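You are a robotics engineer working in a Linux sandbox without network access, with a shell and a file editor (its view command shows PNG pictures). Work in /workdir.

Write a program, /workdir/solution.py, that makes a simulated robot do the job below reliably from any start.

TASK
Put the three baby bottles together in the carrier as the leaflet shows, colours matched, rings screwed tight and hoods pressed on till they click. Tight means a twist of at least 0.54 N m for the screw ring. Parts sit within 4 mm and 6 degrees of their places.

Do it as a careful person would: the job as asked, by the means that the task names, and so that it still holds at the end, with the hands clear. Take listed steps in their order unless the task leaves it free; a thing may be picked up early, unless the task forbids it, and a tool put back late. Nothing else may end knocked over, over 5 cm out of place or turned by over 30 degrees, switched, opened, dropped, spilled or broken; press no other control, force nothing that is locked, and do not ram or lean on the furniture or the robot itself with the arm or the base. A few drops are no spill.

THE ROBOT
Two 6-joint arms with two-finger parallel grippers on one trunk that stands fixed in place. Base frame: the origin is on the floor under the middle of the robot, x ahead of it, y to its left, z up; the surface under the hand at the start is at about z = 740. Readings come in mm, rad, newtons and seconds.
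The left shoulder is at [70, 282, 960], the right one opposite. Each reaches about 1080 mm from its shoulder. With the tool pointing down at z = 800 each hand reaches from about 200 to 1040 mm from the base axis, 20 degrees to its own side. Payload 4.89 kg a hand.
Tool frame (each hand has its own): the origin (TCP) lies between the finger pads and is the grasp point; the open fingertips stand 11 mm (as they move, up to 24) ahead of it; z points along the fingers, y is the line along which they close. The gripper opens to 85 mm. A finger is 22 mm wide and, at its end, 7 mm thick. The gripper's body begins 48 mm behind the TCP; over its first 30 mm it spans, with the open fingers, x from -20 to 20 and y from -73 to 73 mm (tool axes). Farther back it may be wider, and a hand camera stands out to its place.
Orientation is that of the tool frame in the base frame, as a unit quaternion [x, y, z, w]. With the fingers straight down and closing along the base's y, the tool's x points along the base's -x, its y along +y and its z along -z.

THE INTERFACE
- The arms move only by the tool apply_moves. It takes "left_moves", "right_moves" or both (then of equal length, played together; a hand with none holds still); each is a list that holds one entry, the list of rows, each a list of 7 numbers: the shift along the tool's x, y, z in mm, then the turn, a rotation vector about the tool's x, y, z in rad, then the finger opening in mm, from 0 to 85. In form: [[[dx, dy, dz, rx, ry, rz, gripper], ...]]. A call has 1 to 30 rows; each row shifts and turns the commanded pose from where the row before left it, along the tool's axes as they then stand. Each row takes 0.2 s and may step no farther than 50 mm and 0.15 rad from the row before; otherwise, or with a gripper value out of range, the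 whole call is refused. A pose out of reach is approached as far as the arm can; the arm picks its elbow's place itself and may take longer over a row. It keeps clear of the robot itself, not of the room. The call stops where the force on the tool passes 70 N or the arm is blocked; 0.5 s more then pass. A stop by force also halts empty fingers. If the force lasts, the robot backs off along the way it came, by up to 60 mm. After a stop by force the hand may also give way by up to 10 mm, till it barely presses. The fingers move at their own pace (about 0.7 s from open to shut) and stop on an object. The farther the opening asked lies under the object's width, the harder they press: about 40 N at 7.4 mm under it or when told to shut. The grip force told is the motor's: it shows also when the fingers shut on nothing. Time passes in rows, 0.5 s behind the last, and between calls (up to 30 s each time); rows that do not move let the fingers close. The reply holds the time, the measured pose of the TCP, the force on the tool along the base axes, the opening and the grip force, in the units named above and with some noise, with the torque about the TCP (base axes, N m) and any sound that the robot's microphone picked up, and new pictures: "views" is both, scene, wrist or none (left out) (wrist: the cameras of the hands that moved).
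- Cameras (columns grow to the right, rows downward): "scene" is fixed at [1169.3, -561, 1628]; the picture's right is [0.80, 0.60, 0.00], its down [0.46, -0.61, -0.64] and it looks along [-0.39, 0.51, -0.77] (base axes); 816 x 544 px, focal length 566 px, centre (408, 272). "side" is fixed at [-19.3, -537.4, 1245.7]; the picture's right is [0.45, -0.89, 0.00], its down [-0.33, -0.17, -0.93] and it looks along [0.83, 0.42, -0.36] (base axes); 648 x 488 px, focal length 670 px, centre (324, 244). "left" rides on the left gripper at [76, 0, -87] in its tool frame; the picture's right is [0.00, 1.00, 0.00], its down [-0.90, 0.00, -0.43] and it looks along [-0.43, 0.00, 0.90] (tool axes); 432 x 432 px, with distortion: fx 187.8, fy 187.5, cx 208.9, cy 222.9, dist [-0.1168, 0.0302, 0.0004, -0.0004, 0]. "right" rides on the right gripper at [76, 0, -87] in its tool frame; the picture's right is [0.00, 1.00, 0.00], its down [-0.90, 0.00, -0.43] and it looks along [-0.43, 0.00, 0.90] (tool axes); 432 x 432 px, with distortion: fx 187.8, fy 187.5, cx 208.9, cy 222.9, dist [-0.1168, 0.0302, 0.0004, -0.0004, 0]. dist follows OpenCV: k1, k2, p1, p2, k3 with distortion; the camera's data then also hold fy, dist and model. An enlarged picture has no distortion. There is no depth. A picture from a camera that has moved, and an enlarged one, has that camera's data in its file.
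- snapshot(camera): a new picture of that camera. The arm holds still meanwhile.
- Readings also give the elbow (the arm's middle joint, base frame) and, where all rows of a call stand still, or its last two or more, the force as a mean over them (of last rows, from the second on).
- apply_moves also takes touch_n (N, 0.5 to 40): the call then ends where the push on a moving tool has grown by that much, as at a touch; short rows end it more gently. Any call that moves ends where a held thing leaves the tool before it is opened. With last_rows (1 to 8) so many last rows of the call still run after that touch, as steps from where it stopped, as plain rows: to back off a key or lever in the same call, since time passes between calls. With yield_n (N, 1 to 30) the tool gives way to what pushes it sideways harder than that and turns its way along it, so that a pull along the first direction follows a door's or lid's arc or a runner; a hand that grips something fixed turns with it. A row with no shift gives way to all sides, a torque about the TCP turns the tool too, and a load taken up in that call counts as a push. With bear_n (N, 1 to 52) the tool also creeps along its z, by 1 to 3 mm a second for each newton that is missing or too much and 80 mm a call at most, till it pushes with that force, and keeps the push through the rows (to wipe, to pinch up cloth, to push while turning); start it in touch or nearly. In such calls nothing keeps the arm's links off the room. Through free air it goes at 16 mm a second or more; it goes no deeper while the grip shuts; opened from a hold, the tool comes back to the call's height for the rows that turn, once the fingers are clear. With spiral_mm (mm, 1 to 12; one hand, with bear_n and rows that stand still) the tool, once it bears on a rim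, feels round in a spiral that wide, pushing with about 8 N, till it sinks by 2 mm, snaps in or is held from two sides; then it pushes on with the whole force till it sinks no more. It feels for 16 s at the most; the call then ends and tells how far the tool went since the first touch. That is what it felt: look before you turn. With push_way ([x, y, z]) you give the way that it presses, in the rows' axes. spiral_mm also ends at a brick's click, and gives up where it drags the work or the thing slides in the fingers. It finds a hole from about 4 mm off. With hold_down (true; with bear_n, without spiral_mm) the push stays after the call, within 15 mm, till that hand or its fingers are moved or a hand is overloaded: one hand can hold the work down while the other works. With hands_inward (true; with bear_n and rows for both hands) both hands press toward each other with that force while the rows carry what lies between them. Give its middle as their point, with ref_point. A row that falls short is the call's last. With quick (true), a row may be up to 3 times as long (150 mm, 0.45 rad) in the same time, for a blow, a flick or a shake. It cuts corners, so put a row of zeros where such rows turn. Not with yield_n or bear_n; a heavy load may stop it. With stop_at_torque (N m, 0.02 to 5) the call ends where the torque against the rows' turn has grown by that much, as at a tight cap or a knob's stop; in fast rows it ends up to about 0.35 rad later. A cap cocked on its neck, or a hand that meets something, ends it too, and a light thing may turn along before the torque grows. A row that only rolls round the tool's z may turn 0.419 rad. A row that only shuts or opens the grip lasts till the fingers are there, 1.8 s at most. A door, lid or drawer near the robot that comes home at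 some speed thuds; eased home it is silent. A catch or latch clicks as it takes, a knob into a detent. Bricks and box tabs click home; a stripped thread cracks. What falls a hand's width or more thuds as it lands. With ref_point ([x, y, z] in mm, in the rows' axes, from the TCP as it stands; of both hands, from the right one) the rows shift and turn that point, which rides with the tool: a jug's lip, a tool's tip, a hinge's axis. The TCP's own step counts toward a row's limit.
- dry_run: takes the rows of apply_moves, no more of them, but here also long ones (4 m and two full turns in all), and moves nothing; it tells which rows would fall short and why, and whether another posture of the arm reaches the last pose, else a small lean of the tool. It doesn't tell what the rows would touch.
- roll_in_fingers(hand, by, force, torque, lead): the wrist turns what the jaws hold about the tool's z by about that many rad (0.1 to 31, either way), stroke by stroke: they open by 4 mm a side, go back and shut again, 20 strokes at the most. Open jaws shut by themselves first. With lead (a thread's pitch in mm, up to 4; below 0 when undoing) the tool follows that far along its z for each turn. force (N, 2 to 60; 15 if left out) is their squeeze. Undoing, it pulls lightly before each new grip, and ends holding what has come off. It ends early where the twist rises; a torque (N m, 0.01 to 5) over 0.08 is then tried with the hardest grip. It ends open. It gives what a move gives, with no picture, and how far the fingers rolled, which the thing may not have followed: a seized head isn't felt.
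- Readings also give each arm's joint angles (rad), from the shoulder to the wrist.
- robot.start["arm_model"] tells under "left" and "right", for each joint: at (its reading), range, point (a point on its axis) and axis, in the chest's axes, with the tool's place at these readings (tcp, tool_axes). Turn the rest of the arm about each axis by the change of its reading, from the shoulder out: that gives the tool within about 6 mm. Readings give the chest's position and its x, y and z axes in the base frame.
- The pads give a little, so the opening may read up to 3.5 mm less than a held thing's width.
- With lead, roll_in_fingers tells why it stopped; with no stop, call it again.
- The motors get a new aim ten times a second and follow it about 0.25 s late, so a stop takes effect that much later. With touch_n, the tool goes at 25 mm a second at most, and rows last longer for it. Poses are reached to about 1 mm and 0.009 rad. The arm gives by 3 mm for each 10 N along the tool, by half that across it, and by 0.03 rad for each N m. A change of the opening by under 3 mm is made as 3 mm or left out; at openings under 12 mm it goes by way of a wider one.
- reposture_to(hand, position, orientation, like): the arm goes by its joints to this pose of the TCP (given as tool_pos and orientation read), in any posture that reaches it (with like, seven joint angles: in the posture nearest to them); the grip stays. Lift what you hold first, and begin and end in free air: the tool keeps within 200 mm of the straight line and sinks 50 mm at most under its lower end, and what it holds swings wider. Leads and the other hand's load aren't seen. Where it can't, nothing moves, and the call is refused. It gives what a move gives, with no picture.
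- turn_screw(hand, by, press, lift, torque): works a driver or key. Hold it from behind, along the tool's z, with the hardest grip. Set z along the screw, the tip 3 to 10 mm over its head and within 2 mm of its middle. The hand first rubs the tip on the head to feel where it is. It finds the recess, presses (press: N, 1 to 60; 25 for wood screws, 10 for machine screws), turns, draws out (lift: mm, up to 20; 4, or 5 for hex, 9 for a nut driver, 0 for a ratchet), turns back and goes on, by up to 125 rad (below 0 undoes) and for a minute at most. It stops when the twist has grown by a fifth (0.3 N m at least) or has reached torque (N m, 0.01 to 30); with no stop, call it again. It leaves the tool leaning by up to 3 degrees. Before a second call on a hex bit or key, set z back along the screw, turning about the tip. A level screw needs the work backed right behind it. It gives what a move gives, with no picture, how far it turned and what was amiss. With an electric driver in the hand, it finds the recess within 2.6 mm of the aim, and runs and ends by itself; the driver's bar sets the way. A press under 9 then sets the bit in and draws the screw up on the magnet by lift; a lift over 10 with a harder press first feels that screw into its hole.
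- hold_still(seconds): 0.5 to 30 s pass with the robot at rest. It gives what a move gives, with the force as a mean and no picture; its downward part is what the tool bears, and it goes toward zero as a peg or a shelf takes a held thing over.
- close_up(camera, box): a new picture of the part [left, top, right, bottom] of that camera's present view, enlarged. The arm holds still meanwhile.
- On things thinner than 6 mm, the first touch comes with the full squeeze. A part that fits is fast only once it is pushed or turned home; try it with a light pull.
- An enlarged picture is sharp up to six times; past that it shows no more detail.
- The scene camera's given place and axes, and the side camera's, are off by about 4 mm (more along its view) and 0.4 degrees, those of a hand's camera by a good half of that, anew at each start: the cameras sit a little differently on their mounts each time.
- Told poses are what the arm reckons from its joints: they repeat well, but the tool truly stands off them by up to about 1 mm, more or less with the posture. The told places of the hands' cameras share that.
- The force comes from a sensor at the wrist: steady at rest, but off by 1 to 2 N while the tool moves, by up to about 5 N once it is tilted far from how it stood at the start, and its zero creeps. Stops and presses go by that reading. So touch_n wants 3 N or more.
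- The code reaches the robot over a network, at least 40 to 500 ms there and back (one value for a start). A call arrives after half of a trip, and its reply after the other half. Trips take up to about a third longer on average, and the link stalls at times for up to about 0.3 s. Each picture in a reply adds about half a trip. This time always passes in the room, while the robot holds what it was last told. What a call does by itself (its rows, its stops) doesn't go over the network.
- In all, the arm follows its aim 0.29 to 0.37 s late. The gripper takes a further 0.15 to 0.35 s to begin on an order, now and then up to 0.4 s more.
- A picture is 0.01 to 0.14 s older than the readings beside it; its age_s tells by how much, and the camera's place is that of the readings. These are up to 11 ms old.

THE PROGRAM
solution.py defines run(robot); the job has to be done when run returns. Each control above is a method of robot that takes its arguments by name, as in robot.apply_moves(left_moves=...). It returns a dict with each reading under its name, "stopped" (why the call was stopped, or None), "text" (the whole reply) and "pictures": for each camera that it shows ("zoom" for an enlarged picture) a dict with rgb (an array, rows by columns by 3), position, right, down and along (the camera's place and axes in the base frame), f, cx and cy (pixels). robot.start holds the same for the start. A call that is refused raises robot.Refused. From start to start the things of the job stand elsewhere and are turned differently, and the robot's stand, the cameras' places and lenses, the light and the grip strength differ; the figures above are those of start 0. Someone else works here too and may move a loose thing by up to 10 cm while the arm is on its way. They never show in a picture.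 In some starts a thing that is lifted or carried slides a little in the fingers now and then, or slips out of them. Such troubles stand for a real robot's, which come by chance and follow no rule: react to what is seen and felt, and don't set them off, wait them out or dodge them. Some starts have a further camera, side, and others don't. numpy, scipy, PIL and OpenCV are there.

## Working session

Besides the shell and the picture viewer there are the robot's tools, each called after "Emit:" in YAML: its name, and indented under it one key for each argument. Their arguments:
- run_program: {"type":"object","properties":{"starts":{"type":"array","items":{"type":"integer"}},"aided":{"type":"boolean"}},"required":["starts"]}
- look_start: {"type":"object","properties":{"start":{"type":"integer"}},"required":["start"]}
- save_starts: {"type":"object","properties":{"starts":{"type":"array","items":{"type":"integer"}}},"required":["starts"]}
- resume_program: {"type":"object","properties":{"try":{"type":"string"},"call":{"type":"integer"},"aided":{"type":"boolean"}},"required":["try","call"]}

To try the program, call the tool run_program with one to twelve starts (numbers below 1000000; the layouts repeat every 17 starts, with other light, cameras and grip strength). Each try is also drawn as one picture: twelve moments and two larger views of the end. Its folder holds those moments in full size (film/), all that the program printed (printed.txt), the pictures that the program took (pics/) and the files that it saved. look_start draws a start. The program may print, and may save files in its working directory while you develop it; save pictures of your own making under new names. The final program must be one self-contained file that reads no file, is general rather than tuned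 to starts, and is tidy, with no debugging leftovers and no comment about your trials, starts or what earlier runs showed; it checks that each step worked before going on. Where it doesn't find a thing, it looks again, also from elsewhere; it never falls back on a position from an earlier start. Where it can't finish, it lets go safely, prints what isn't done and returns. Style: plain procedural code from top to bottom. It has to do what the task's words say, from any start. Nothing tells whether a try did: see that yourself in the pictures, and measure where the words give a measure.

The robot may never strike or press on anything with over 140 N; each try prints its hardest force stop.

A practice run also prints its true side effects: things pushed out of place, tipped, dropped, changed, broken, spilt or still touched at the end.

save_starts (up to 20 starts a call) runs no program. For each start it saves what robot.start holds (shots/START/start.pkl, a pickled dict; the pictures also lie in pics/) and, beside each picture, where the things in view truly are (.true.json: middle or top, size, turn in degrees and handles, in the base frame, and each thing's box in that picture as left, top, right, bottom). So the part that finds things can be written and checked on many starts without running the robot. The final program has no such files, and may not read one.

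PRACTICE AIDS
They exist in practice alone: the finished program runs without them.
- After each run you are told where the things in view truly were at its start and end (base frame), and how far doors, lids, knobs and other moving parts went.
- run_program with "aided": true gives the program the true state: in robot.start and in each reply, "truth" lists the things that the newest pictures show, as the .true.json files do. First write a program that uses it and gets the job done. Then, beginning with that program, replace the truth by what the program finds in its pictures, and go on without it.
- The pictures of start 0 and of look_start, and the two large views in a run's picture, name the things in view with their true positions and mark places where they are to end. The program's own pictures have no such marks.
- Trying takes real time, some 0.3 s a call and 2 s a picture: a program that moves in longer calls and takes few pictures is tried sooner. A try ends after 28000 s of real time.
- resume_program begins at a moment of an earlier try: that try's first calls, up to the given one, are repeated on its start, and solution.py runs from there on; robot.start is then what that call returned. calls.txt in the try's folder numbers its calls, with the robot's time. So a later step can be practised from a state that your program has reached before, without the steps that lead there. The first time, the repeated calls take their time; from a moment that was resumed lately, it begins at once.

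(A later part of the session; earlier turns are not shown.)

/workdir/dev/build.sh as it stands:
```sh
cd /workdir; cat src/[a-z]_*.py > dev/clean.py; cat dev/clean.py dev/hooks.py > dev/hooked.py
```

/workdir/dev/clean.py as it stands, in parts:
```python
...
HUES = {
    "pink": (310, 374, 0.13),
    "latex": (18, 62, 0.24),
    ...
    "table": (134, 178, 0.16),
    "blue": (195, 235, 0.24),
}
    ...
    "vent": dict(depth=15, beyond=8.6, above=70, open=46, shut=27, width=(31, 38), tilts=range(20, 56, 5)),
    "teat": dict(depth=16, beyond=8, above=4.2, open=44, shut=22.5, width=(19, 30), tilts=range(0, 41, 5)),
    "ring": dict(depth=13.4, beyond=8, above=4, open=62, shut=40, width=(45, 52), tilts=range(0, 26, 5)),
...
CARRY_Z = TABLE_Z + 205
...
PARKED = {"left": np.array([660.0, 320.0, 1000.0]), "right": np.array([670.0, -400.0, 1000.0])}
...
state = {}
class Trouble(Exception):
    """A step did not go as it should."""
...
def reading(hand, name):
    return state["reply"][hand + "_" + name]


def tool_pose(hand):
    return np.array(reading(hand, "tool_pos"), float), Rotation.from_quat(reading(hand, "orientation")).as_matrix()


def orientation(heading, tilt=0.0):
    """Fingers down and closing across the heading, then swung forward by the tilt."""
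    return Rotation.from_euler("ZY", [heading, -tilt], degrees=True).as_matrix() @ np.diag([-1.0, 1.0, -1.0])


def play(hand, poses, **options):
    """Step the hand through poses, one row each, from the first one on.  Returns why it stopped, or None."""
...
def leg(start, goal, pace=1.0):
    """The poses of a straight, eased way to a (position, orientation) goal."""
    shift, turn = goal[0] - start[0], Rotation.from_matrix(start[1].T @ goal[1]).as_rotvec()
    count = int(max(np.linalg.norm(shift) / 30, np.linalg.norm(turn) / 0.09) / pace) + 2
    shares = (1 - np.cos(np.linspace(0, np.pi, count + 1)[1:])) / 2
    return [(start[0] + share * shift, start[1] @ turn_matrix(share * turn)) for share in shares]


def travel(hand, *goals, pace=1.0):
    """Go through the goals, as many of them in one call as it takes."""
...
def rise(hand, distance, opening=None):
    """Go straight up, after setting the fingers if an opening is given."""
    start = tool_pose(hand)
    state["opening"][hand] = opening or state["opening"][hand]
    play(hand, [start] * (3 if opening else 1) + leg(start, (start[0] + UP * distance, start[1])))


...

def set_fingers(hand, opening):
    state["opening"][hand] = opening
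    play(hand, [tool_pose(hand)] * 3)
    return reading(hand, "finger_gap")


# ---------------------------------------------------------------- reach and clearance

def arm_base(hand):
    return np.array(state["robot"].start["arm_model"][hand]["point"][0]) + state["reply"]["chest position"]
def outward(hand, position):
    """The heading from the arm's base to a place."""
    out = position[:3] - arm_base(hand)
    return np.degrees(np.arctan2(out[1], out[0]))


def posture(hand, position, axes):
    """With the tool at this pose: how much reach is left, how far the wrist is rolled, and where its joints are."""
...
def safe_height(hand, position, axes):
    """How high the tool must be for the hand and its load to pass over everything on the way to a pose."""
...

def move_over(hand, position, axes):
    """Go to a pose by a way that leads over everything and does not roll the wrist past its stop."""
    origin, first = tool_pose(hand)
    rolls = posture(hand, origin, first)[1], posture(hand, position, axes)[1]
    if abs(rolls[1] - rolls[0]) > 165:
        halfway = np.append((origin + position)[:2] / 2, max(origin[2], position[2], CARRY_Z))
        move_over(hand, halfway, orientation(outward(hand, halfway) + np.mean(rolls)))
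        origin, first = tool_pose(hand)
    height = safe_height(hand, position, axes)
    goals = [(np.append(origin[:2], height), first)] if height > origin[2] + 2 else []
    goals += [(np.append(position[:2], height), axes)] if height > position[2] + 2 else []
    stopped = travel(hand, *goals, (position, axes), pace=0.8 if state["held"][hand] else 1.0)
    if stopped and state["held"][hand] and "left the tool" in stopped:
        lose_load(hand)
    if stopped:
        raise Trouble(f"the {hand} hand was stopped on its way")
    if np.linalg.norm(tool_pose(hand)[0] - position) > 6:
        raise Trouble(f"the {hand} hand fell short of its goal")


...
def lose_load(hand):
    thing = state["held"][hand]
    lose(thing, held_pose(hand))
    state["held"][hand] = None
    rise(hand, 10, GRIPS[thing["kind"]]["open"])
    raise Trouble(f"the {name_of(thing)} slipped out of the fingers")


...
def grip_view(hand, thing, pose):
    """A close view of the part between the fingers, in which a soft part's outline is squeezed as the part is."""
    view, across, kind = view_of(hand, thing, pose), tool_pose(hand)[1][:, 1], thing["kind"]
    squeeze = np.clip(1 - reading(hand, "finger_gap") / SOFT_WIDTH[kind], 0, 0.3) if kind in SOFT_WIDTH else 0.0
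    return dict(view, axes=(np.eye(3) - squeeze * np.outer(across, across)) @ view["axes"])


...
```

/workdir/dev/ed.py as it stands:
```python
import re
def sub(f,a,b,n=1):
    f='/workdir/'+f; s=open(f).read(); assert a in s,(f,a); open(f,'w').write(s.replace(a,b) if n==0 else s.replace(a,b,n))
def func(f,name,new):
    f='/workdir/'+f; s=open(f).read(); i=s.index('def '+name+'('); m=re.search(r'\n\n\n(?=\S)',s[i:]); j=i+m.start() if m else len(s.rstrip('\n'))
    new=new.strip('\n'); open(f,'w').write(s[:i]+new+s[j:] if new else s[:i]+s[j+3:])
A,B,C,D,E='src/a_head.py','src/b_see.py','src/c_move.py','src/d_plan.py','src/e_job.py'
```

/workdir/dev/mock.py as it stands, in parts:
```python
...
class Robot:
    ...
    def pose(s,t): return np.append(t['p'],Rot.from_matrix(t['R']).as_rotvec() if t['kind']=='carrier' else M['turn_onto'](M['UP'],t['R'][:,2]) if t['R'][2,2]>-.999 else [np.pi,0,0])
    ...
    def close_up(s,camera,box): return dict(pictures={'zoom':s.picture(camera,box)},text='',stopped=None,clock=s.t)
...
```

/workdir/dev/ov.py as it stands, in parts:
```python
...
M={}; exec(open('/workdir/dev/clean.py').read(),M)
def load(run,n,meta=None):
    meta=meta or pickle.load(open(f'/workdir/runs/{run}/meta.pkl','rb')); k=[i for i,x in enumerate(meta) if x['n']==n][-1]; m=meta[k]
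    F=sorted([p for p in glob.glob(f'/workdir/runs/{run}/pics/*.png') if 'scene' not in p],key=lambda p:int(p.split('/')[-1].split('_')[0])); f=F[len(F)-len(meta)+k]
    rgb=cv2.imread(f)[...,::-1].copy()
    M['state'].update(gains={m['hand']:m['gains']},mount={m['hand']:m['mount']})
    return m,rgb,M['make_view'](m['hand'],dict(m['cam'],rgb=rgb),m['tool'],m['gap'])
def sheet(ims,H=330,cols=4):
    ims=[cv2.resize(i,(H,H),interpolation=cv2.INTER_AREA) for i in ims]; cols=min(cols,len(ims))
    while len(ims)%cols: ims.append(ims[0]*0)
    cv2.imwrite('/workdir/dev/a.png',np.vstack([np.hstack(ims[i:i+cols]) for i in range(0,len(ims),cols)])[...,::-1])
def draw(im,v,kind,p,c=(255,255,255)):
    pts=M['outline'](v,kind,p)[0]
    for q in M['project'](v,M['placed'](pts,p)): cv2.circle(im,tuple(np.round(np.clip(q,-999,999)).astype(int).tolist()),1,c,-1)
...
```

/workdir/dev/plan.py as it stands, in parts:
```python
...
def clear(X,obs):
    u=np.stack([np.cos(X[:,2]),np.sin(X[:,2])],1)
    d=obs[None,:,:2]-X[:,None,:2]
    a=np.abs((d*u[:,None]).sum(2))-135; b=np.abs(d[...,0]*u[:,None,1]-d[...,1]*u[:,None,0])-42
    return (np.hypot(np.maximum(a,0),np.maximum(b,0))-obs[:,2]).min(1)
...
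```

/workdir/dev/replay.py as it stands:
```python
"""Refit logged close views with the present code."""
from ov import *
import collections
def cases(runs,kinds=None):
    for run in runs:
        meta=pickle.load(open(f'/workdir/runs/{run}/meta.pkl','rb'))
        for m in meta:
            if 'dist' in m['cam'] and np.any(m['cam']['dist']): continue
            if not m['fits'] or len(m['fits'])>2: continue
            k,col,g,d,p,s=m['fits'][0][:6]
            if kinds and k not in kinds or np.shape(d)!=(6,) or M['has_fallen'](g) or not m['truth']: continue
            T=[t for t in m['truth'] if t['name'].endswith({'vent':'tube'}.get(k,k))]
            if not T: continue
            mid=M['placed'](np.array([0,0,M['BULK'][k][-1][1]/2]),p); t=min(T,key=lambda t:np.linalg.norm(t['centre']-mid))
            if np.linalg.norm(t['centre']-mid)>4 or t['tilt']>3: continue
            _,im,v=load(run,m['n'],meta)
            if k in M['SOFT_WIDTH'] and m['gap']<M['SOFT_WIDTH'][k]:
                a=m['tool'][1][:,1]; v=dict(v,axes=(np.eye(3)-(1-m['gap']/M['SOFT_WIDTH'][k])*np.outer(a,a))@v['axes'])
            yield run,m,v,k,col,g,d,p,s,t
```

View /workdir/dev/a.png

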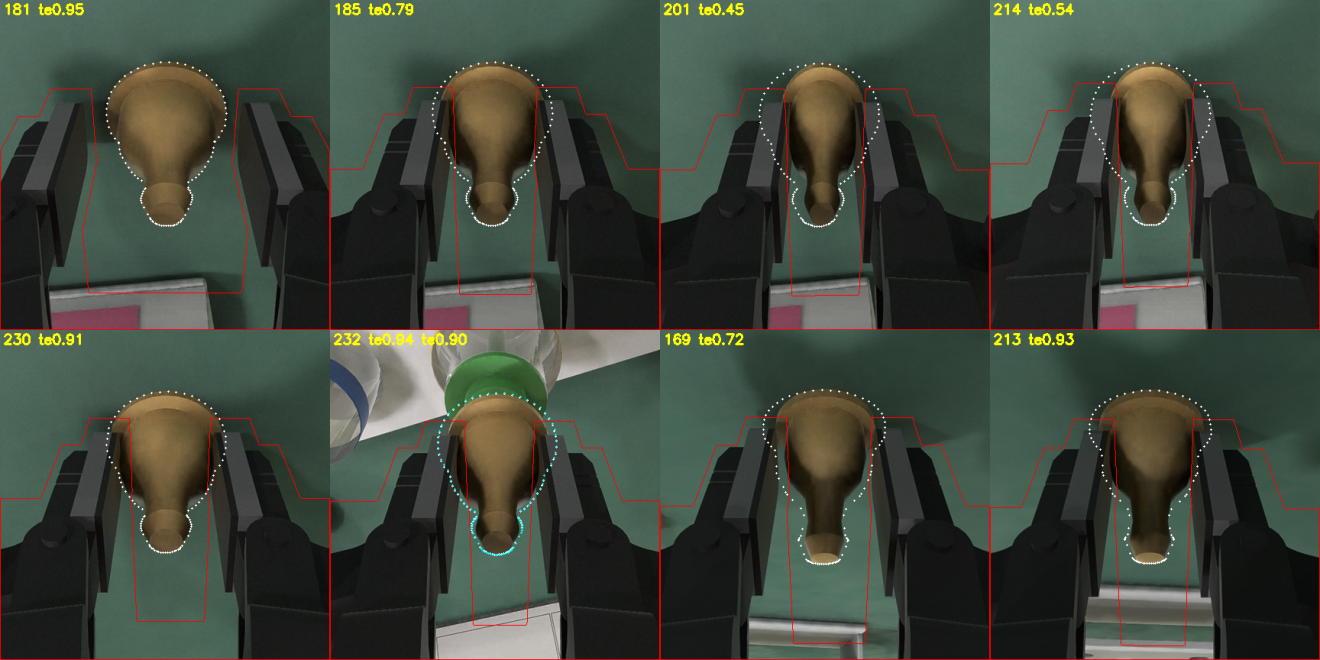

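```bash
cd /workdir; sed -n 178,184p runs/019_start111/calls.txt | cut -c1-100; cat > dev/exp_head.py <<'EOF'


def begin(robot):
    np.set_printoptions(precision=1,suppress=True,linewidth=200)
    state.update(robot=robot, reply=dict(robot.start), heard="", gains={}, wide={}, wells={}, things=[],
                 mount={hand: np.zeros(6) for hand in PARKED}, opening={h: robot.start[h+'_finger_gap'] for h in PARKED}, held=dict.fromkeys(PARKED))
def st(h): return f"{reading(h,'finger_gap')}/{reading(h,'grasp_force')}"+('!' if state['reply']['stopped'] else '')
EOF
cat > /tmp/e.py <<'EOF'
def run(robot):
    begin(robot); h='left'; home=tool_pose(h)
    for shut in (22.5,19,16,13,5):
        out=[]
        set_fingers(h,shut); out.append(st(h))
        for i in range(3): set_fingers(h,shut); out.append(st(h))
        rise(h,8); out.append('up '+st(h))
        for i in range(3): set_fingers(h,shut); out.append(st(h))
        r=robot.close_up(camera=h,box=[150,130,270,250]); cv2.imwrite(f'sq{shut}.png',r['pictures']['zoom']['rgb'][...,::-1])
        out.append(str([(t['centre'],t['tilt']) for t in r['truth'] if 'teat' in t['name'] and t['centre'][1]<110]))
        play(h,[tool_pose(h)]+leg(tool_pose(h),home,0.3)); out.append('down '+st(h))
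        set_fingers(h,44); set_fingers(h,44)
        print(shut,*out)
EOF
cat dev/clean.py dev/exp_head.py /tmp/e.py > solution.py
```

```text
178 260.4 s close_up
179 264.0 s apply_moves
180 264.1 s close_up
181 266.3 s apply_moves
182 268.9 s hold_still
183 269.1 s snapshot
184 269.2 s close_up
```

Emit:
resume_program:
  try: "019_start111"
  call: 179
  aided: true

```text
start 111: the program ran to its end; ended at 336 s after 60 calls; force stops 0; side effects: none; picture: runs/020_start111/film.png
truly, at the start (base frame, mm): bottle carrier middle [847.0, -54.0, 757.0], turned -118.0 degrees; vented bottle middle [796.0, 237.0, 790.0], turned -98.0 degrees; vent tube middle [973.0, 279.0, 795.0], turned -105.0 degrees; latex teat middle [740.0, 315.0, 759.0], turned -128.0 degrees; vented bottle middle [853.0, 142.0, 790.0], turned -95.0 degrees; vent tube middle [956.0, 216.0, 795.0], turned -105.0 degrees; latex teat middle [698.0, 83.0, 759.0], turned -54.0 degrees; vented bottle middle [823.0, 331.0, 790.0], turned -59.0 degrees; vent tube middle [940.0, 153.0, 795.0], turned -105.0 degrees; latex teat middle [743.0, 153.0, 759.0], turned -89.0 degrees; screw ring middle [730.0, -435.0, 750.0], turned -76.0 degrees; bottle hood middle [967.0, -270.0, 763.0], turned -116.0 degrees; screw ring middle [798.0, -276.0, 750.0], turned -98.0 degrees; bottle hood middle [951.0, -471.0, 763.0], turned -106.0 degrees; screw ring middle [676.0, -307.0, 750.0], turned -83.0 degrees; bottle hood middle [872.0, -261.0, 763.0], turned -76.0 degrees
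truly, at the end (base frame, mm): bottle carrier middle [798.0, -63.0, 757.0], turned -98.0 degrees; vented bottle middle [809.0, 26.0, 796.0], turned -112.0 degrees; vent tube middle [799.0, -62.0, 815.0], turned -82.0 degrees; latex teat middle [786.0, -152.0, 868.0], turned -166.0 degrees; vented bottle middle [799.0, -62.0, 796.0], turned -115.0 degrees; vent tube middle [809.0, 26.0, 815.0], turned -165.0 degrees; latex teat middle [697.0, 81.0, 759.0], turned -61.0 degrees; vented bottle middle [786.0, -152.0, 796.0], turned -96.0 degrees; vent tube middle [785.0, -151.0, 815.0], turned -156.0 degrees; latex teat middle [743.0, 153.0, 759.0], turned -89.0 degrees; screw ring middle [730.0, -435.0, 750.0], turned -76.0 degrees; bottle hood middle [967.0, -270.0, 763.0], turned -116.0 degrees; screw ring middle [798.0, -276.0, 750.0], turned -98.0 degrees; bottle hood middle [951.0, -471.0, 763.0], turned -106.0 degrees; screw ring middle [676.0, -307.0, 750.0], turned -83.0 degrees; bottle hood middle [872.0, -261.0, 763.0], turned -76.0 degrees
22.5 26.5/0.0! 29.6/1.6! 25.5/0.5! 29.9/1.6 up 23.5/3.3 23.5/3.1 23.5/3.4 23.5/2.2 [([786.0, -152.0, 868.0], 0), ([697.0, 82.0, 767.0], 0)] down 23.5/2.8
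19 24.8/11.7! 20.4/9.1 20.4/8.9 20.4/8.5 up 20.4/9.4 20.4/8.7 20.4/8.5 20.4/9.3 [([786.0, -152.0, 868.0], 0), ([697.0, 82.0, 767.0], 0)] down 20.4/8.1
16 18.7/15.7 18.7/16.2 18.7/16.3 18.7/16.0 up 18.7/16.2 18.7/16.6 18.7/16.4 18.7/16.1 [([786.0, -152.0, 868.0], 0), ([697.0, 82.0, 767.0], 0)] down 18.7/16.2
13 18.0/23.9 18.0/24.6 18.0/24.2 18.0/24.1 up 18.0/24.4 18.0/23.7 18.0/24.2 18.0/24.0 [([786.0, -152.0, 868.0], 0), ([698.0, 82.0, 767.0], 0)] down 18.0/23.9
5 17.3/38.2 17.3/38.8 17.3/39.3 17.3/38.6 up 17.3/38.5 17.3/38.9 17.3/38.8 17.3/39.0 [([786.0, -152.0, 868.0], 0), ([698.0, 82.0, 768.0], 0)] down 17.3/38.9
```

```bash
cd /workdir; show(){ f=runs/$1/log.txt; n=$(grep -n "$2" $f | head -1 | cut -d: -f1); head -n $((n+$4)) $f | grep -v "fit_patch\|note_standing\|note_lost" | tail -n $3 | cut -c1-200; echo; }; show 019_start111 "fell short" 7 0; show 019_start115 "fell short" 30 0; show 019_start113 "get hold" 8 0;  show 019_start113 "slipped out" 26 70
```

```text
[249 397]     fit put_down latex-teat sup 1.00 [823.3 130.8 758.1] d [ 3.3  0.3  0.9 -0.2 -2.2  5.1] err [0.6 0.3 1.1] tilt 109
[249 397] > set_aside latex-teat
[249 397] > pick_up left latex-teat [756. 216. 740.   0.   0.   0.]
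[249 397] > close_on left latex-teat  0 45
[250 404]    l 30  [821.4 150.2 823.2] F [ 0.9  0.8 -0.9] Tz -0.15 gap 44.5 0.0 left hand out of reach, approached as far as the arm can: row 22 (row 22: joint 6 at its end (1 is at the shoulder); sho
[251 405]    l 7  [820.9 148.7 822.9] F [ 1.6  0.4 -0.8] Tz -0.17 gap 44.5 0.0 left hand out of reach, approached as far as the arm can: row 1 (row 1: joint 6 at its end (1 is at the shoulder); short 
[251 405] !!! TROUBLE the left hand fell short of its goal

[230 356]     fit refit_bottle yellow-bottle sup 1.00 [828.6 -85.4 746. ] d [0.3 0.  0.  0.  0.  0. ] err [-0.4 -0.4  0. ] tilt 0
[231 358]    l 4 {'touch_n': 5.0} [825.7 -82.3 895. ] F [-0.7 -1.2 -0.4] Tz 0.05 gap 21.6 6.5 
[232 362]    l 14 {'touch_n': 5.0} [824.5 -81.7 878.7] F [-0.5 -1.4  2.9] Tz 0.06 gap 26.8 21.3 
[233 364]    l 5  [824.3 -82.4 932.7] F [-0.5 -0.2 -0.9] Tz 0.01 gap 44.0 0.0 
[234 364]     fit fit_part latex-teat sup 1.00 [828.5 -84.6 849. ] d [-0.1  0.8  0.   0.   0.   0. ] err [-0.5 -0.6  0.5] tilt 0
[234 364] > fit_part teat pink
[234 364] > set_aside latex-teat
[234 364] > pick_up left latex-teat [772.  357.5 757.1   0.    1.9   4.7]
[234 364] > close_on left latex-teat  -180 -120
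[235 374]    l 23  [681.5 347.3 828.6] F [-0.4 -0.8  0.8] Tz -0.02 gap 44.0 0.0 
[237 374]     fit close_on latex-teat sup 1.00 [681.2 342.1 758.3] d [-0.8  1.5 -1.5 -0.1 -1.  -0.2] err [-0.9 -0.3  0.9] tilt 110
[238 378]    l 14 {'touch_n': 5.0} [679.1 348.  770.7] F [-0.6 -0.6  1.3] Tz -0.01 gap 44.0 0.0 
[239 378]     fit close_on latex-teat sup 0.90 [681.3 342.2 758.1] d [ 0.1  0.1 -0.2  0.1  0.3  0.1] err [-0.7 -0.2  0.6] tilt 110
[240 380]    l 2  [678.4 348.3 771.7] F [-0.8 -0.9  0.6] Tz -0.04 gap 25.2 13.3 
[241 380]     fit pick_up latex-teat sup 0.81 [677.5 341.8 757.3] d [-3.7 -0.3 -1.   0.9  0.6 -3.1] err [-2.5 -1.2 -0.3] tilt 110
[241 380] > put_down left [772.  357.5 757.1   0.    1.9   4.7]
[242 382]    l 3  [678.6 348.4 802.9] F [-0.5 -0.7  1.7] Tz -0.03 gap 25.2 13.3 
[243 389]    l 30  [755.7 351.2 801.8] F [-0.7 -1.5  0.4] Tz 0.0 gap 25.2 13.3 
[244 392]    l 11  [769.1 351.3 801.1] F [-0.5 -0.8 -0.1] Tz 0.02 gap 25.2 13.8 
[245 392]     fit check_load latex-teat sup 0.77 [772.3 356.1 786.8] d [-0.5 -0.9  0.   0.   0.   0. ] err [ 1.4 -1.2  0.1] tilt 110
[245 392]     fit check_load latex-teat sup 0.77 [772.3 355.7 787.3] d [-0.5 -1.3  0.5 -0.3 -0.2  0. ] err [ 1.3 -1.6  0.6] tilt 110
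[246 396]    l 16 {'touch_n': 5.0} [768.3 353.1 771.2] F [-0.3 -0.9  0.2] Tz 0.01 gap 25.2 13.4 stopped in row 16 (left hand): touch
[247 398]    l 5  [769.  353.1 826.5] F [-0.1 -0.8  0.2] Tz 0.01 gap 44.4 0.1 
[248 398]     fit put_down latex-teat sup 0.99 [769.  357.3 758.1] d [-3.  -0.3  0.9 -0.3 -2.1  2.1] err [-0.3 -2.3  2.1] tilt 109
[248 398] > set_aside latex-teat
[248 398] > pick_up left latex-teat [680. 316. 740.   0.   0.   0.]
[248 398] > close_on left latex-teat  0 45
[249 404]    l 30  [770.2 340.7 822.5] F [-0.6  1.5  1.4] Tz -0.19 gap 44.4 0.0 left hand out of reach, approached as far as the arm can: row 20 (row 20: joint 6 at its end (1 is at the shoulder); sho
[250 405]    l 7  [770.1 342.3 822.8] F [-1.2  0.2  1.6] Tz -0.14 gap 44.4 0.1 left hand out of reach, approached as far as the arm can: row 1 (row 1: joint 6 at its end (1 is at the shoulder); short 
[250 405] !!! TROUBLE the left hand fell short of its goal

[178 255] > pick_up left green-vent [826.6 -84.9 771.    0.    0.    0. ]
[178 255] > close_on left green-vent  30.7 55
[179 261]    l 17  [1038.8  216.4  897. ] F [-1.1 -1.  -2.7] Tz -0.04 gap 46.4 0.0 
[181 261]     fit close_on green-vent sup 1.00 [1051.4  220.9  751. ] d [ 0.7 -0.7  0.   0.   0.   0. ] err [-1.6 -2.1  0. ] tilt 0
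[182 265]    l 13 {'touch_n': 5.0} [1041.3  214.3  843.5] F [-1.2 -0.6 -2.4] Tz -0.09 gap 46.4 0.0 
[183 265]     fit close_on green-vent sup 0.49 [1054.   222.4  751. ] d [2.5 1.5 0.  0.  0.  0. ] err [ 1.  -0.6  0. ] tilt 0
[184 267]    l 5  [1041.   214.3  898.6] F [-1.1 -0.8 -2.7] Tz -0.08 gap 46.4 0.0 
[184 267] !!! TROUBLE the fingers did not get hold of the green vent

[131 169]     fit pick_up pink-bottle sup 1.00 [898.2 236.1 765.7] d [-0.1  0.1 -1.3  0.1 -0.2  0.3] err [-1.  -1.1 -0.2] tilt 90
[131 169] > put_down left [804.  230.8 766.4   0.    1.6   4.7]
[132 172]    l 9  [804.2 136.7 812.7] F [ 0.7 -0.2 -0.5] Tz -0.01 gap 36.0 31.2 
[133 172]     fit check_load pink-bottle sup 1.00 [804.6 230.5 796.8] d [ 0.2 -0.4  0.   0.   0.   0. ] err [-0.4 -0.5  0.6] tilt 91
[133 172]     fit check_load pink-bottle sup 0.95 [804.6 230.1 796.2] d [ 0.2 -0.8 -0.7 -0.3  0.1  0. ] err [-0.4 -0.9  0.2] tilt 91
[134 176]    l 16 {'touch_n': 5.0} [803.8 136.9 782.7] F [0.6 0.4 0.5] Tz 0.0 gap 36.0 32.1 stopped in row 16 (left hand): touch
[135 178]    l 5  [803.4 136.9 837.1] F [ 0.4 -0.2 -0.6] Tz -0.02 gap 47.5 0.0 
[136 178]     fit put_down pink-bottle sup 1.00 [799.9 231.  767. ] d [-4.1  0.3  0.6 -0.4  0.1 -0.2] err [-1.1 -1.   0.9] tilt 90
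[136 178] > set_aside pink-bottle
[136 178] > pick_up left pink-bottle [876. 292. 740.   0.   0.   0.]
[136 178] > close_on left pink-bottle  0 55
[137 182]    l 9  [799.9 126.3 834.4] F [-0.3  0.3  0.4] Tz -0.03 gap 47.5 0.0 
[139 182]     fit close_on pink-bottle sup 0.96 [800.  229.2 766.4] d [ 0.1 -1.9 -0.6  0.1 -0.8  0.2] err [-0.9 -2.8  1. ] tilt 90
[140 186]    l 13 {'touch_n': 5.0} [800.1 124.1 779.4] F [-0.6  0.   0.3] Tz -0.05 gap 47.5 0.1 
[141 186]     fit close_on pink-bottle sup 0.98 [800.  229.3 766.4] d [ 0.   0.1 -0.  -0.7  0.3 -0.5] err [-0.9 -2.7  0.7] tilt 90
[142 188]    l 2  [800.1 124.  779.6] F [-0.6  0.1  0.5] Tz -0.06 gap 35.6 32.9 
[143 188]     fit pick_up pink-bottle sup 0.98 [799.9 229.3 766.3] d [-0.1  0.1 -0.1 -0.7  0.5 -0.3] err [-0.9 -2.7  0.4] tilt 90
[143 188] > put_down left [876. 292. 740.   0.   0.   0.]
[144 190]    l 5  [800.3 124.1 871.4] F [-0.7  0.1 -0.5] Tz -0.08 gap 35.6 33.1 
[145 197]    l 30  [863.2 290.6 875.1] F [-0.5 -0.9 -3.7] Tz -0.02 gap 35.6 33.0 
[146 198]    l 2  [863.2 290.5 874.8] F [-0.4 -0.5 -3.8] Tz -0.07 gap 35.6 32.9 
[147 198]     fit check_load pink-bottle sup 0.26 [875.2 291.  769.3] d [-0.1 -0.6  0.   0.   0.   0. ] err [-2.4 -1.   1.3] tilt 1
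[147 198]     fit check_load pink-bottle sup 0.90 [874.9 290.  767.4] d [-0.3 -1.5 -1.9 -0.3  0.1  0. ] err [-2.5 -1.7 -0.6] tilt 1
[148 202]    l 15 {'touch_n': 5.0} [863.9 291.9 846.9] F [-0.3 -0.5 -3. ] Tz -0.04 gap 35.6 32.9 stopped in row 15 (left hand): touch
[149 204]    l 5  [864.  292.  901.3] F [-0.5 -0.8 -4. ] Tz -0.03 gap 48.2 0.0 
[150 204]     fit put_down pink-bottle sup 0.96 [877.4 291.7 740. ] d [ 1.4 -0.3  0.   0.   0.   0. ] err [-1.6 -1.3  0. ] tilt 0
```

```bash
cd /workdir; python3 - <<'EOF'
import pickle,numpy as np,sys
sys.path.insert(0,'dev')
st=pickle.load(open('shots/0/start.pkl','rb'))
for h in('left','right'):
    m=st['arm_model'][h]; print(h,np.degrees(m['range']).round().tolist(),np.round(m['axis'],1).tolist())
from replay import *
S=M['state']
class R: start=st
S.update(robot=R,reply=st)
for run,n in(('019_start111',250),('019_start115',249),('019_start113',139)):
    pass
for pos,hd,ti,h in(((821,150,823),90,-65,'left'),((770,341,823),90,-65,'left'),((800,126,834),90,-35,'left')):
    ax=M['orientation'](hd-180,ti); w=np.array(pos)-242*ax[:,2]
    print(ax[:,2].round(2),M['posture'](h,np.array(pos,float),ax)[:2])
EOF
grep -h "joint 6" runs/019_start11*/log.txt | cut -c100-400 | head -2
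python3 - <<'EOF'
import sys; sys.path.insert(0,'/workdir/dev')
from replay import *
R=['018_start0','019_start6','019_start111','019_start113','019_start115']; D=collections.defaultdict(list)
for run,m,v,k,col,g,d,p,s,t in cases(R):
    mask=M['outline'](v,k,p)[2]; e=lambda n:np.ones((n,n),np.uint8); ok=v['hidden']==0
    rim=(cv2.erode(mask,e(9))>0)&(cv2.erode(mask,e(21))==0)&ok
    if rim.sum()>200: D[k,col,run[9:]].append(v['hsv'][rim][::7])
for key in sorted({k[:2] for k in D}):
    out=[]
    for r in R:
        if key+(r[9:],) in D:
            a=np.vstack(D[key+(r[9:],)]); h=a[:,0]+360*((a[:,0]<60)&(key[1]=='pink'))
            out.append('h%3.0f-%3.0f s%.2f/%.2f'%(*np.percentile(h,[4,96]),*np.percentile(a[:,1],[4,20])))
    print('%-6s %-6s'%key,' | '.join(out))
EOF
```

```text
left [[-170.0, 170.0], [-95.0, 112.0], [0.0, 0.0], [2.0, 164.0], [-66.0, 273.0], [-170.0, 170.0], [-175.0, 175.0]] [[0.0, 0.0, -1.0], [-0.1, 1.0, 0.0], [0.0, 0.0, 0.0], [-0.1, 1.0, 0.0], [0.1, -1.0, 0.0], [1.0, 0.1, 0.0], [-0.0, -0.0, 1.0]]
right [[-170.0, 170.0], [-95.0, 112.0], [0.0, 0.0], [2.0, 164.0], [-66.0, 273.0], [-170.0, 170.0], [-175.0, 175.0]] [[0.0, 0.0, 1.0], [0.1, 1.0, 0.0], [0.0, 0.0, 0.0], [0.1, 1.0, 0.0], [-0.1, -1.0, 0.0], [-1.0, 0.1, -0.0], [0.0, -0.0, -1.0]]
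[-0.    0.91 -0.42] (np.float64(-3.2699200744043537), np.float64(-43.19656301148241))
[-0.    0.91 -0.42] (np.float64(148.9727095230677), np.float64(-61.777003570105705))
[-0.    0.57 -0.82] (np.float64(60.964120218950825), np.float64(-64.50360441255299))
ach, approached as far as the arm can: row 22 (row 22: joint 6 at its end (1 is at the shoulder); short by 2.0 mm and 0.122 rad)
ch, approached as far as the arm can: row 1 (row 1: joint 6 at its end (1 is at the shoulder); short by 1.0 mm and 0.052 rad)
bottle blue   h211-218 s0.23/0.44 | h212-220 s0.29/0.43 | h212-219 s0.30/0.43 | h212-219 s0.31/0.48 | h212-219 s0.29/0.49
bottle pink   h342-352 s0.31/0.37 | h342-352 s0.32/0.38 | h343-353 s0.30/0.39 | h340-354 s0.27/0.38 | h343-351 s0.34/0.39
bottle yellow h 44- 49 s0.49/0.61 | h 44- 49 s0.52/0.62 | h 43- 48 s0.49/0.62 | h 43- 49 s0.51/0.62 | h 42- 48 s0.49/0.63
hood   blue   h200-214 s0.26/0.32 | h191-214 s0.25/0.29 | h197-215 s0.26/0.31 | h193-213 s0.19/0.29 | h196-214 s0.17/0.30
hood   pink   h341-363 s0.19/0.22 | h341-366 s0.17/0.21 | h340-370 s0.19/0.23 | h341-367 s0.18/0.21 | h341-364 s0.18/0.22
hood   yellow h 47- 59 s0.41/0.46 | h 46- 58 s0.40/0.49 | h 45- 57 s0.45/0.50 | h 47- 61 s0.39/0.47 | h 46- 58 s0.41/0.48
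ring   blue   h196-219 s0.34/0.51 | h205-219 s0.30/0.48 | h203-221 s0.37/0.49 | h206-219 s0.41/0.52 | h206-220 s0.37/0.52
ring   pink   h341-360 s0.34/0.40 | h343-360 s0.34/0.40 | h342-357 s0.37/0.42 | h341-356 s0.35/0.40 | h342-358 s0.36/0.41
ring   yellow h 44- 50 s0.56/0.73 | h 43- 50 s0.55/0.71 | h 42- 49 s0.63/0.75 | h 43- 51 s0.57/0.73 | h 43- 49 s0.58/0.76
teat   latex  h 37-137 s0.27/0.42 | h 37- 45 s0.39/0.46 | h 36- 47 s0.29/0.45 | h 37- 45 s0.33/0.45 | h 36- 45 s0.33/0.46
vent   green  h 99-132 s0.28/0.39 | h102-115 s0.38/0.42 | h103-115 s0.38/0.42 | h 94-116 s0.30/0.39 | h107-116 s0.39/0.42
```

```bash
cd /workdir; python3 - <<'EOF'
import sys; sys.path.insert(0,'/workdir/dev')
from ed import *
func(D,'move_over','''
def move_over(hand, position, axes):
    """Go to a pose by a way that leads over everything and does not roll the wrist past its stop."""
    origin, first = tool_pose(hand)
    rolls = [posture(hand, *pose)[1] for pose in [(origin, first)] + leg((origin, first), (position, axes))]
    if abs(np.unwrap(rolls, period=360)).max() > 166:
        halfway = np.append((origin + position)[:2] / 2, max(origin[2], position[2], CARRY_Z))
        pass_over(hand, halfway, orientation(outward(hand, halfway) + (rolls[0] + rolls[-1]) / 2))
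    pass_over(hand, position, axes)
''')
sub(D,'def move_over(','''def pass_over(hand, position, axes):
    """Go up as far as is needed, across, and down to a pose."""
    origin, first = tool_pose(hand)
    height = safe_height(hand, position, axes)
    goals = [(np.append(origin[:2], height), first)] if height > origin[2] + 2 else []
    goals += [(np.append(position[:2], height), axes)] if height > position[2] + 2 else []
    stopped = travel(hand, *goals, (position, axes), pace=0.8 if state["held"][hand] else 1.0)
    if stopped and state["held"][hand] and reading(hand, "grasp_force") < 1.0:
        lose_load(hand)
    if stopped:
        raise Trouble(f"the {hand} hand was stopped on its way")
    if np.linalg.norm(tool_pose(hand)[0] - position) > 6 or np.trace(tool_pose(hand)[1].T @ axes) < 2.99:
        raise Trouble(f"the {hand} hand fell short of its goal")


def move_over(''')
sub(A,"open=44, shut=22.5, width=(19, 30)","open=44, shut=15, width=(16, 30)")
sub(D,"SOFT_WIDTH[kind], 0, 0.3)","SOFT_WIDTH[kind], 0, 0.36)")
func(C,'set_fingers','''
def set_fingers(hand, opening):
    """Open or shut the fingers and return their gap.  A soft part that gives way can end a call early."""
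    state["opening"][hand] = opening
    for _ in range(3):
        if not play(hand, [tool_pose(hand)] * 3):
            break
    return reading(hand, "finger_gap")
''')
EOF
sh dev/build.sh; cat > dev/bench.py <<'EOF'
from replay import *
R=['018_start0','019_start6','019_start111','019_start113','019_start115']
def bench(runs=R,kinds=None,worst=4):
    D=collections.defaultdict(list)
    for run,m,v,k,col,g,d,p,s,t in cases(runs,kinds):
        if d[0]<1: d=(4,4,0,0,0,0)
        q,s2=M['fit_pose'](v,dict(kind=k,colour=col),g,d)
        mid=M['placed'](np.array([0,0,M['BULK'][k][-1][1]/2]),q)
        D[k].append((s2,np.linalg.norm((mid-t['centre'])[:2]),f"{run[9:]}:{m['n']}{col[0]}"))
    for k,L in D.items():
        s=np.array([a[0] for a in L]); e=np.array([a[1] for a in L])
        print(f'{k:6s}',len(L),'sup',np.percentile(s,[2,10,50]).round(2),'err',np.percentile(e,[50,90,100]).round(1),' '.join(f'{a[2]}={a[0]:.2f}' for a in sorted(L)[:worst]))
if __name__=='__main__': bench()
EOF
cd dev; python3 - <<'EOF'
from bench import *
bench()
M['HUES']['blue']=(186,240,.14); M['HUES']['pink']=(310,378,.10); print(); bench()
for run in R:
    meta=pickle.load(open(f'/workdir/runs/{run}/meta.pkl','rb')); m=[m for m in meta if m['hand']=='right'][0]; _,im,v=load(run,m['n'],meta)
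    a=v['hsv'][5:50,150:330].reshape(-1,3); print(run,np.percentile(a,[10,50,90],axis=0).T.round(2).tolist())
EOF
```

```text
bottle 222 sup [0.82 0.92 1.  ] err [1.2 2.  7.6] 113:147p=0.74 115:337b=0.78 6:259b=0.80 115:349b=0.80
teat   129 sup [0.76 0.9  1.  ] err [1.2 2.4 3.7] 111:201l=0.45 111:214l=0.54 115:169l=0.72 111:185l=0.79
vent   104 sup [0.74 0.85 1.  ] err [1.3 2.3 3.1] 113:228g=0.52 113:183g=0.57 113:226g=0.73 113:224g=0.75
ring   124 sup [0.57 0.9  1.  ] err [0.8 1.9 3.4] 0:288b=0.33 0:323y=0.37 0:356p=0.39 113:335b=0.77
hood   108 sup [0.52 0.76 0.95] err [0.9 1.9 3.3] 115:505b=0.38 115:492b=0.45 113:584b=0.50 113:578b=0.63

bottle 222 sup [0.89 0.96 1.  ] err [1.2 2.1 7.7] 113:147p=0.72 115:349b=0.80 6:259b=0.86 111:410p=0.86
teat   129 sup [0.76 0.9  1.  ] err [1.2 2.4 3.7] 111:201l=0.45 111:214l=0.54 115:169l=0.72 111:185l=0.79
vent   104 sup [0.74 0.85 1.  ] err [1.3 2.3 3.1] 113:228g=0.52 113:183g=0.57 113:226g=0.73 113:224g=0.75
ring   124 sup [0.6  0.92 1.  ] err [0.8 1.9 3.3] 0:288b=0.33 0:323y=0.37 0:356p=0.37 113:335b=0.87
hood   108 sup [0.74 0.79 0.97] err [0.8 1.9 3.4] 113:584b=0.62 111:488b=0.74 113:569y=0.74 0:426b=0.75
018_start0 [[140.83, 154.93, 159.69], [0.08, 0.1, 0.11], [0.25, 0.42, 0.57]]
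019_start6 [[139.5, 151.64, 158.8], [0.07, 0.09, 0.1], [0.24, 0.41, 0.57]]
019_start111 [[131.16, 149.73, 162.71], [0.06, 0.09, 0.11], [0.17, 0.3, 0.4]]
019_start113 [[136.8, 152.69, 161.74], [0.07, 0.1, 0.11], [0.25, 0.44, 0.6]]
019_start115 [[140.15, 157.14, 167.26], [0.07, 0.09, 0.12], [0.2, 0.34, 0.47]]
```

```bash
cd /workdir; python3 - <<'EOF'
import sys; sys.path.insert(0,'/workdir/dev')
from ed import *
sub(A,'"pink": (310, 374, 0.13)','"pink": (310, 378, 0.10)')
sub(A,'"blue": (195, 235, 0.24)','"blue": (186, 240, 0.14)')
EOF
sh dev/build.sh; python3 dev/ov.py 019_start113 181 183 226 228 147 584 578 018_start0 288; grep "^\[228\|^\[226\|^\[23[01] " runs/019_start113/log.txt | cut -c1-170; grep "^\[288" runs/018_start0/log.txt | cut -c1-170
```

```text
[226 348]     fit pick_up green-vent sup 0.73 [1078.7  279.9  751. ] d [-0.5 -1.1  0.   0.   0.   0. ] err [-1.3 -1.1  0. ] tilt 0
[228 354]     fit check_load green-vent sup 0.51 [827.8 -85.7 857.5] d [0.1 0.3 0.  0.  0.  0. ] err [-2.2 -0.6 -0.5] tilt 1
[228 354]     fit check_load green-vent sup 0.49 [822.7 -83.6 856. ] d [-5.   2.4 -1.5  2.5  5.5  0. ] err [-3.1 -0.5 -2.3] tilt 1
[230 359]    l 17 {'touch_n': 5.0} [818.2 -79.7 878.8] F [ 0.1 -0.8 -2.4] Tz -0.01 gap 34.6 26.7 
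[231 362]    l 12 {'touch_n': 5.0} [817.8 -79.6 868.7] F [ 0.4 -0.9 -2.2] Tz -0.02 gap 34.6 26.4 stopped in row 12 (left hand): touch
[288 583]     fit close_on blue-ring sup 0.90 [ 811.7 -159.   840.1] d [ 0.1 -0.5  0.   0.   0.   0. ] err [ 0.7  0.  -0.4] tilt 0
```

View /workdir/dev/a.png

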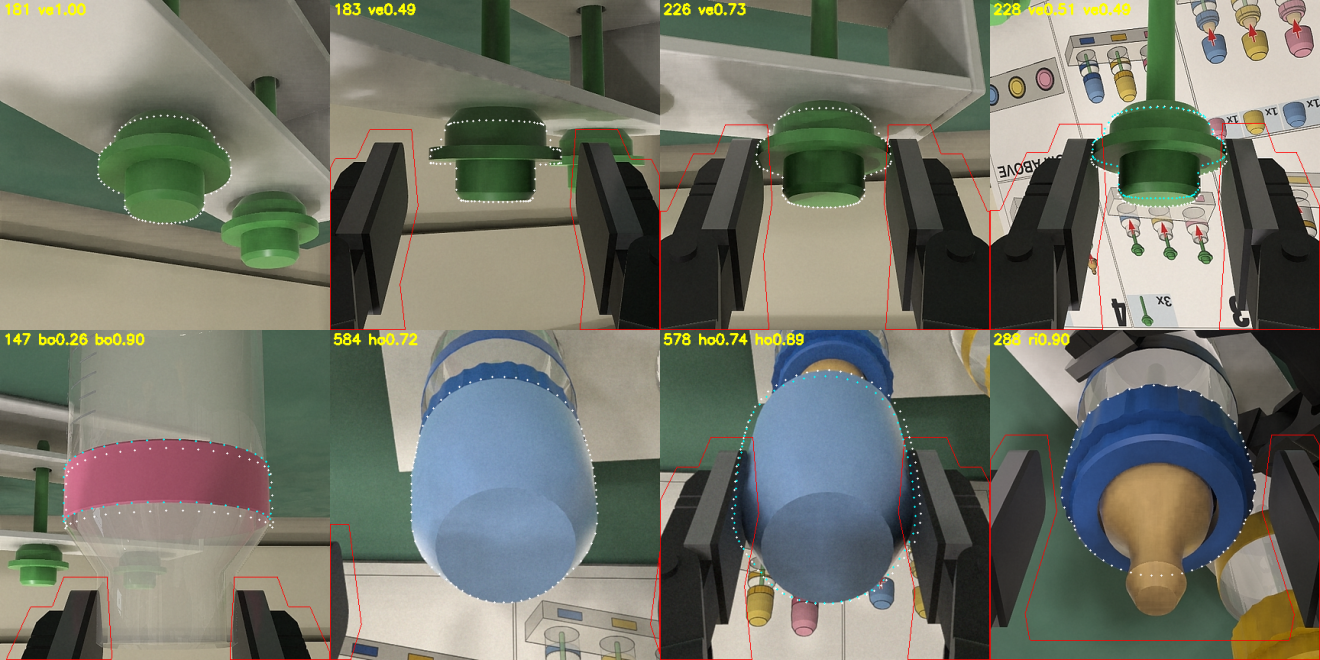

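```bash
cd /workdir/dev; python3 - <<'EOF'
from bench import *
C=[c for c in cases(R,['vent'])]; C=[c for c in C if c[8]<0.93][:40]; print(len(C))
P=M['PROFILES']['vent']; out=[]
for z0 in (64.5,65.3,66,66.7):
  for r0 in (10.5,11.7,12.9):
    for z1 in (68,69.3,70.5):
        M['PROFILES']['vent']=[(z0,0),(z0,r0),(z1,14.6)]+P[3:]; M['MESHES']['vent']=M['surface_mesh']('vent')
        s=[M['fit_pose'](v,dict(kind=k,colour=col),p,(3,3,0,0,0,0),(3,1.5))[1] for run,m,v,k,col,g,d,p,s,t in C]
        out.append((round(np.mean(s),3),round(min(s),2),z0,r0,z1))
for o in sorted(out)[-5:]: print(*o)
print(np.mean([c[8] for c in C]))
EOF
```

```text
23
0.813 0.54 66 11.7 70.5
0.819 0.51 66.7 12.9 70.5
0.821 0.54 65.3 10.5 70.5
0.824 0.5 66 10.5 70.5
0.835 0.55 66.7 11.7 70.5
0.8234905148479575
```

```bash
cd /workdir/dev; python3 - <<'EOF'
from bench import *
ims=[]
for n in (183,226,228):
    m,im,v=load('019_start113',n); k,col,g,d,p,s=m['fits'][0][:6]
    c=M['colour_mask'](v,col); im=np.clip(im*1.5,0,255).astype(np.uint8)
    for q in cv2.findContours((c>.5).astype(np.uint8),cv2.RETR_LIST,cv2.CHAIN_APPROX_NONE)[0]: cv2.drawContours(im,[q],-1,(255,0,0),1)
    draw(im,v,k,p); ims.append(im[100:320,105:325])
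sheet(ims,H=420)
EOF
```

```text
(no output)
```

View /workdir/dev/a.png

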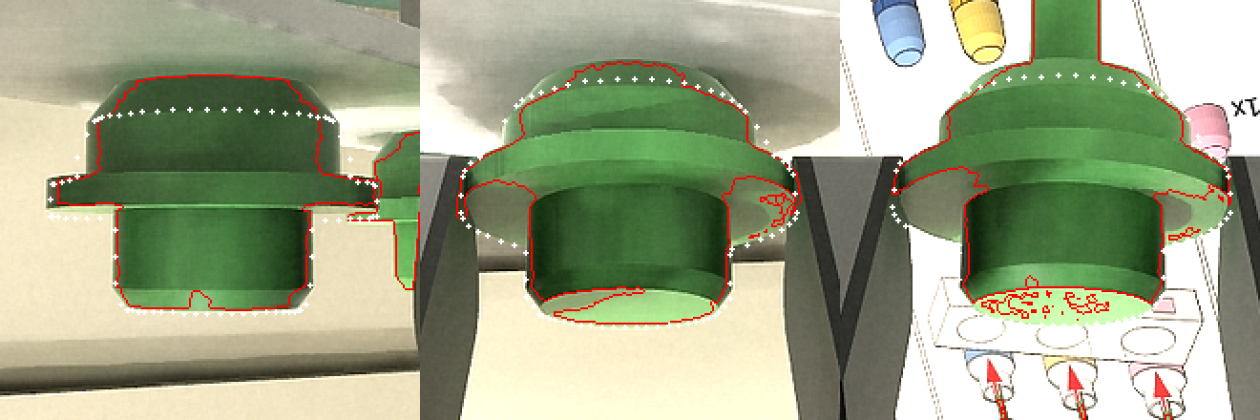

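```bash
cd /workdir/dev; python3 - <<'EOF'
from bench import *
C=[c for c in cases(R,['vent'])]; C=[c for c in C if c[8]<0.99][:50]; print(len(C))
P=M['PROFILES']['vent']; out=[]
for hue in ((95,134,.33),(80,128,.2),(75,128,.14)):
  M['HUES']['green']=hue
  for c in C: c[2]['masks'].clear()
  for z0,r0,z1 in ((67.5,12.9,70.5),(63.5,11.8,67.5),(64,12.2,68),(63,11.5,67.5),(64.5,12,68.5),(63.5,11,68)):
        M['PROFILES']['vent']=[(z0,0),(z0,r0),(z1,14.4),(74.3,14.4)]+P[4:]; M['MESHES']['vent']=M['surface_mesh']('vent')
        F=[M['fit_pose'](v,dict(kind=k,colour=col),p,(3,3,0,0,0,0),(3,1.5)) for run,m,v,k,col,g,d,p,s,t in C]; s=[f[1] for f in F]
        e=[np.linalg.norm(f[0][:2]-c[9]['centre'][:2]) for f,c in zip(F,C)]
        out.append((round(np.mean(s),3),round(min(s),2),round(np.mean(e),2),z0,r0,z1,hue))
for o in sorted(out)[-5:]+sorted(out)[:1]: print(*o)
EOF
```

```text
50
0.826 0.42 1.53 67.5 12.9 70.5 (75, 128, 0.14)
0.83 0.53 1.43 63.5 11 68 (80, 128, 0.2)
0.837 0.56 1.38 64.5 12 68.5 (80, 128, 0.2)
0.881 0.52 1.53 67.5 12.9 70.5 (80, 128, 0.2)
0.903 0.48 1.43 67.5 12.9 70.5 (95, 134, 0.33)
0.626 0.41 1.73 63 11.5 67.5 (95, 134, 0.33)
```

```bash
cd /workdir/dev; python3 - <<'EOF'
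from bench import *
C=[c for c in cases(R,['vent'])]; C=[c for c in C if c[8]<0.99][:50]
P=M['PROFILES']['vent']; out=[]
for hue in ((95,134,.33),(85,132,.26),(80,130,.2)):
  M['HUES']['green']=hue
  for c in C: c[2]['masks'].clear()
  for z0,r0,z1,r1 in ((63.6,10,67.3,13.3),(64,9,68,13.3),(64.5,9.5,68,13.3),(64,9,68.5,13.6),(65,10,68.5,13.3),(64,8,68,13)):
        M['PROFILES']['vent']=[(z0,0),(z0,r0),(z1,r1),(74.3,r1)]+P[4:]; M['MESHES']['vent']=M['surface_mesh']('vent')
        F=[M['fit_pose'](v,dict(kind=k,colour=col),p,(3,3,0,0,0,0),(3,1.5)) for run,m,v,k,col,g,d,p,s,t in C]; s=[f[1] for f in F]
        e=[np.linalg.norm(f[0][:2]-c[9]['centre'][:2]) for f,c in zip(F,C)]
        out.append((round(np.mean(s),3),np.sort(s)[:3].round(2),round(np.mean(e),2),z0,r0,z1,r1,hue))
for o in sorted(out,key=lambda o:o[0])[-7:]: print(*o)
EOF
```

```text
0.926 [0.63 0.74 0.8 ] 1.42 63.6 10 67.3 13.3 (80, 130, 0.2)
0.939 [0.75 0.77 0.78] 1.75 64 8 68 13 (85, 132, 0.26)
0.945 [0.84 0.85 0.85] 1.32 63.6 10 67.3 13.3 (85, 132, 0.26)
0.951 [0.78 0.81 0.83] 1.65 64.5 9.5 68 13.3 (85, 132, 0.26)
0.952 [0.81 0.83 0.86] 1.59 64 9 68 13.3 (85, 132, 0.26)
0.955 [0.83 0.83 0.86] 1.59 64 9 68.5 13.6 (85, 132, 0.26)
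0.959 [0.74 0.81 0.82] 1.77 65 10 68.5 13.3 (85, 132, 0.26)
```

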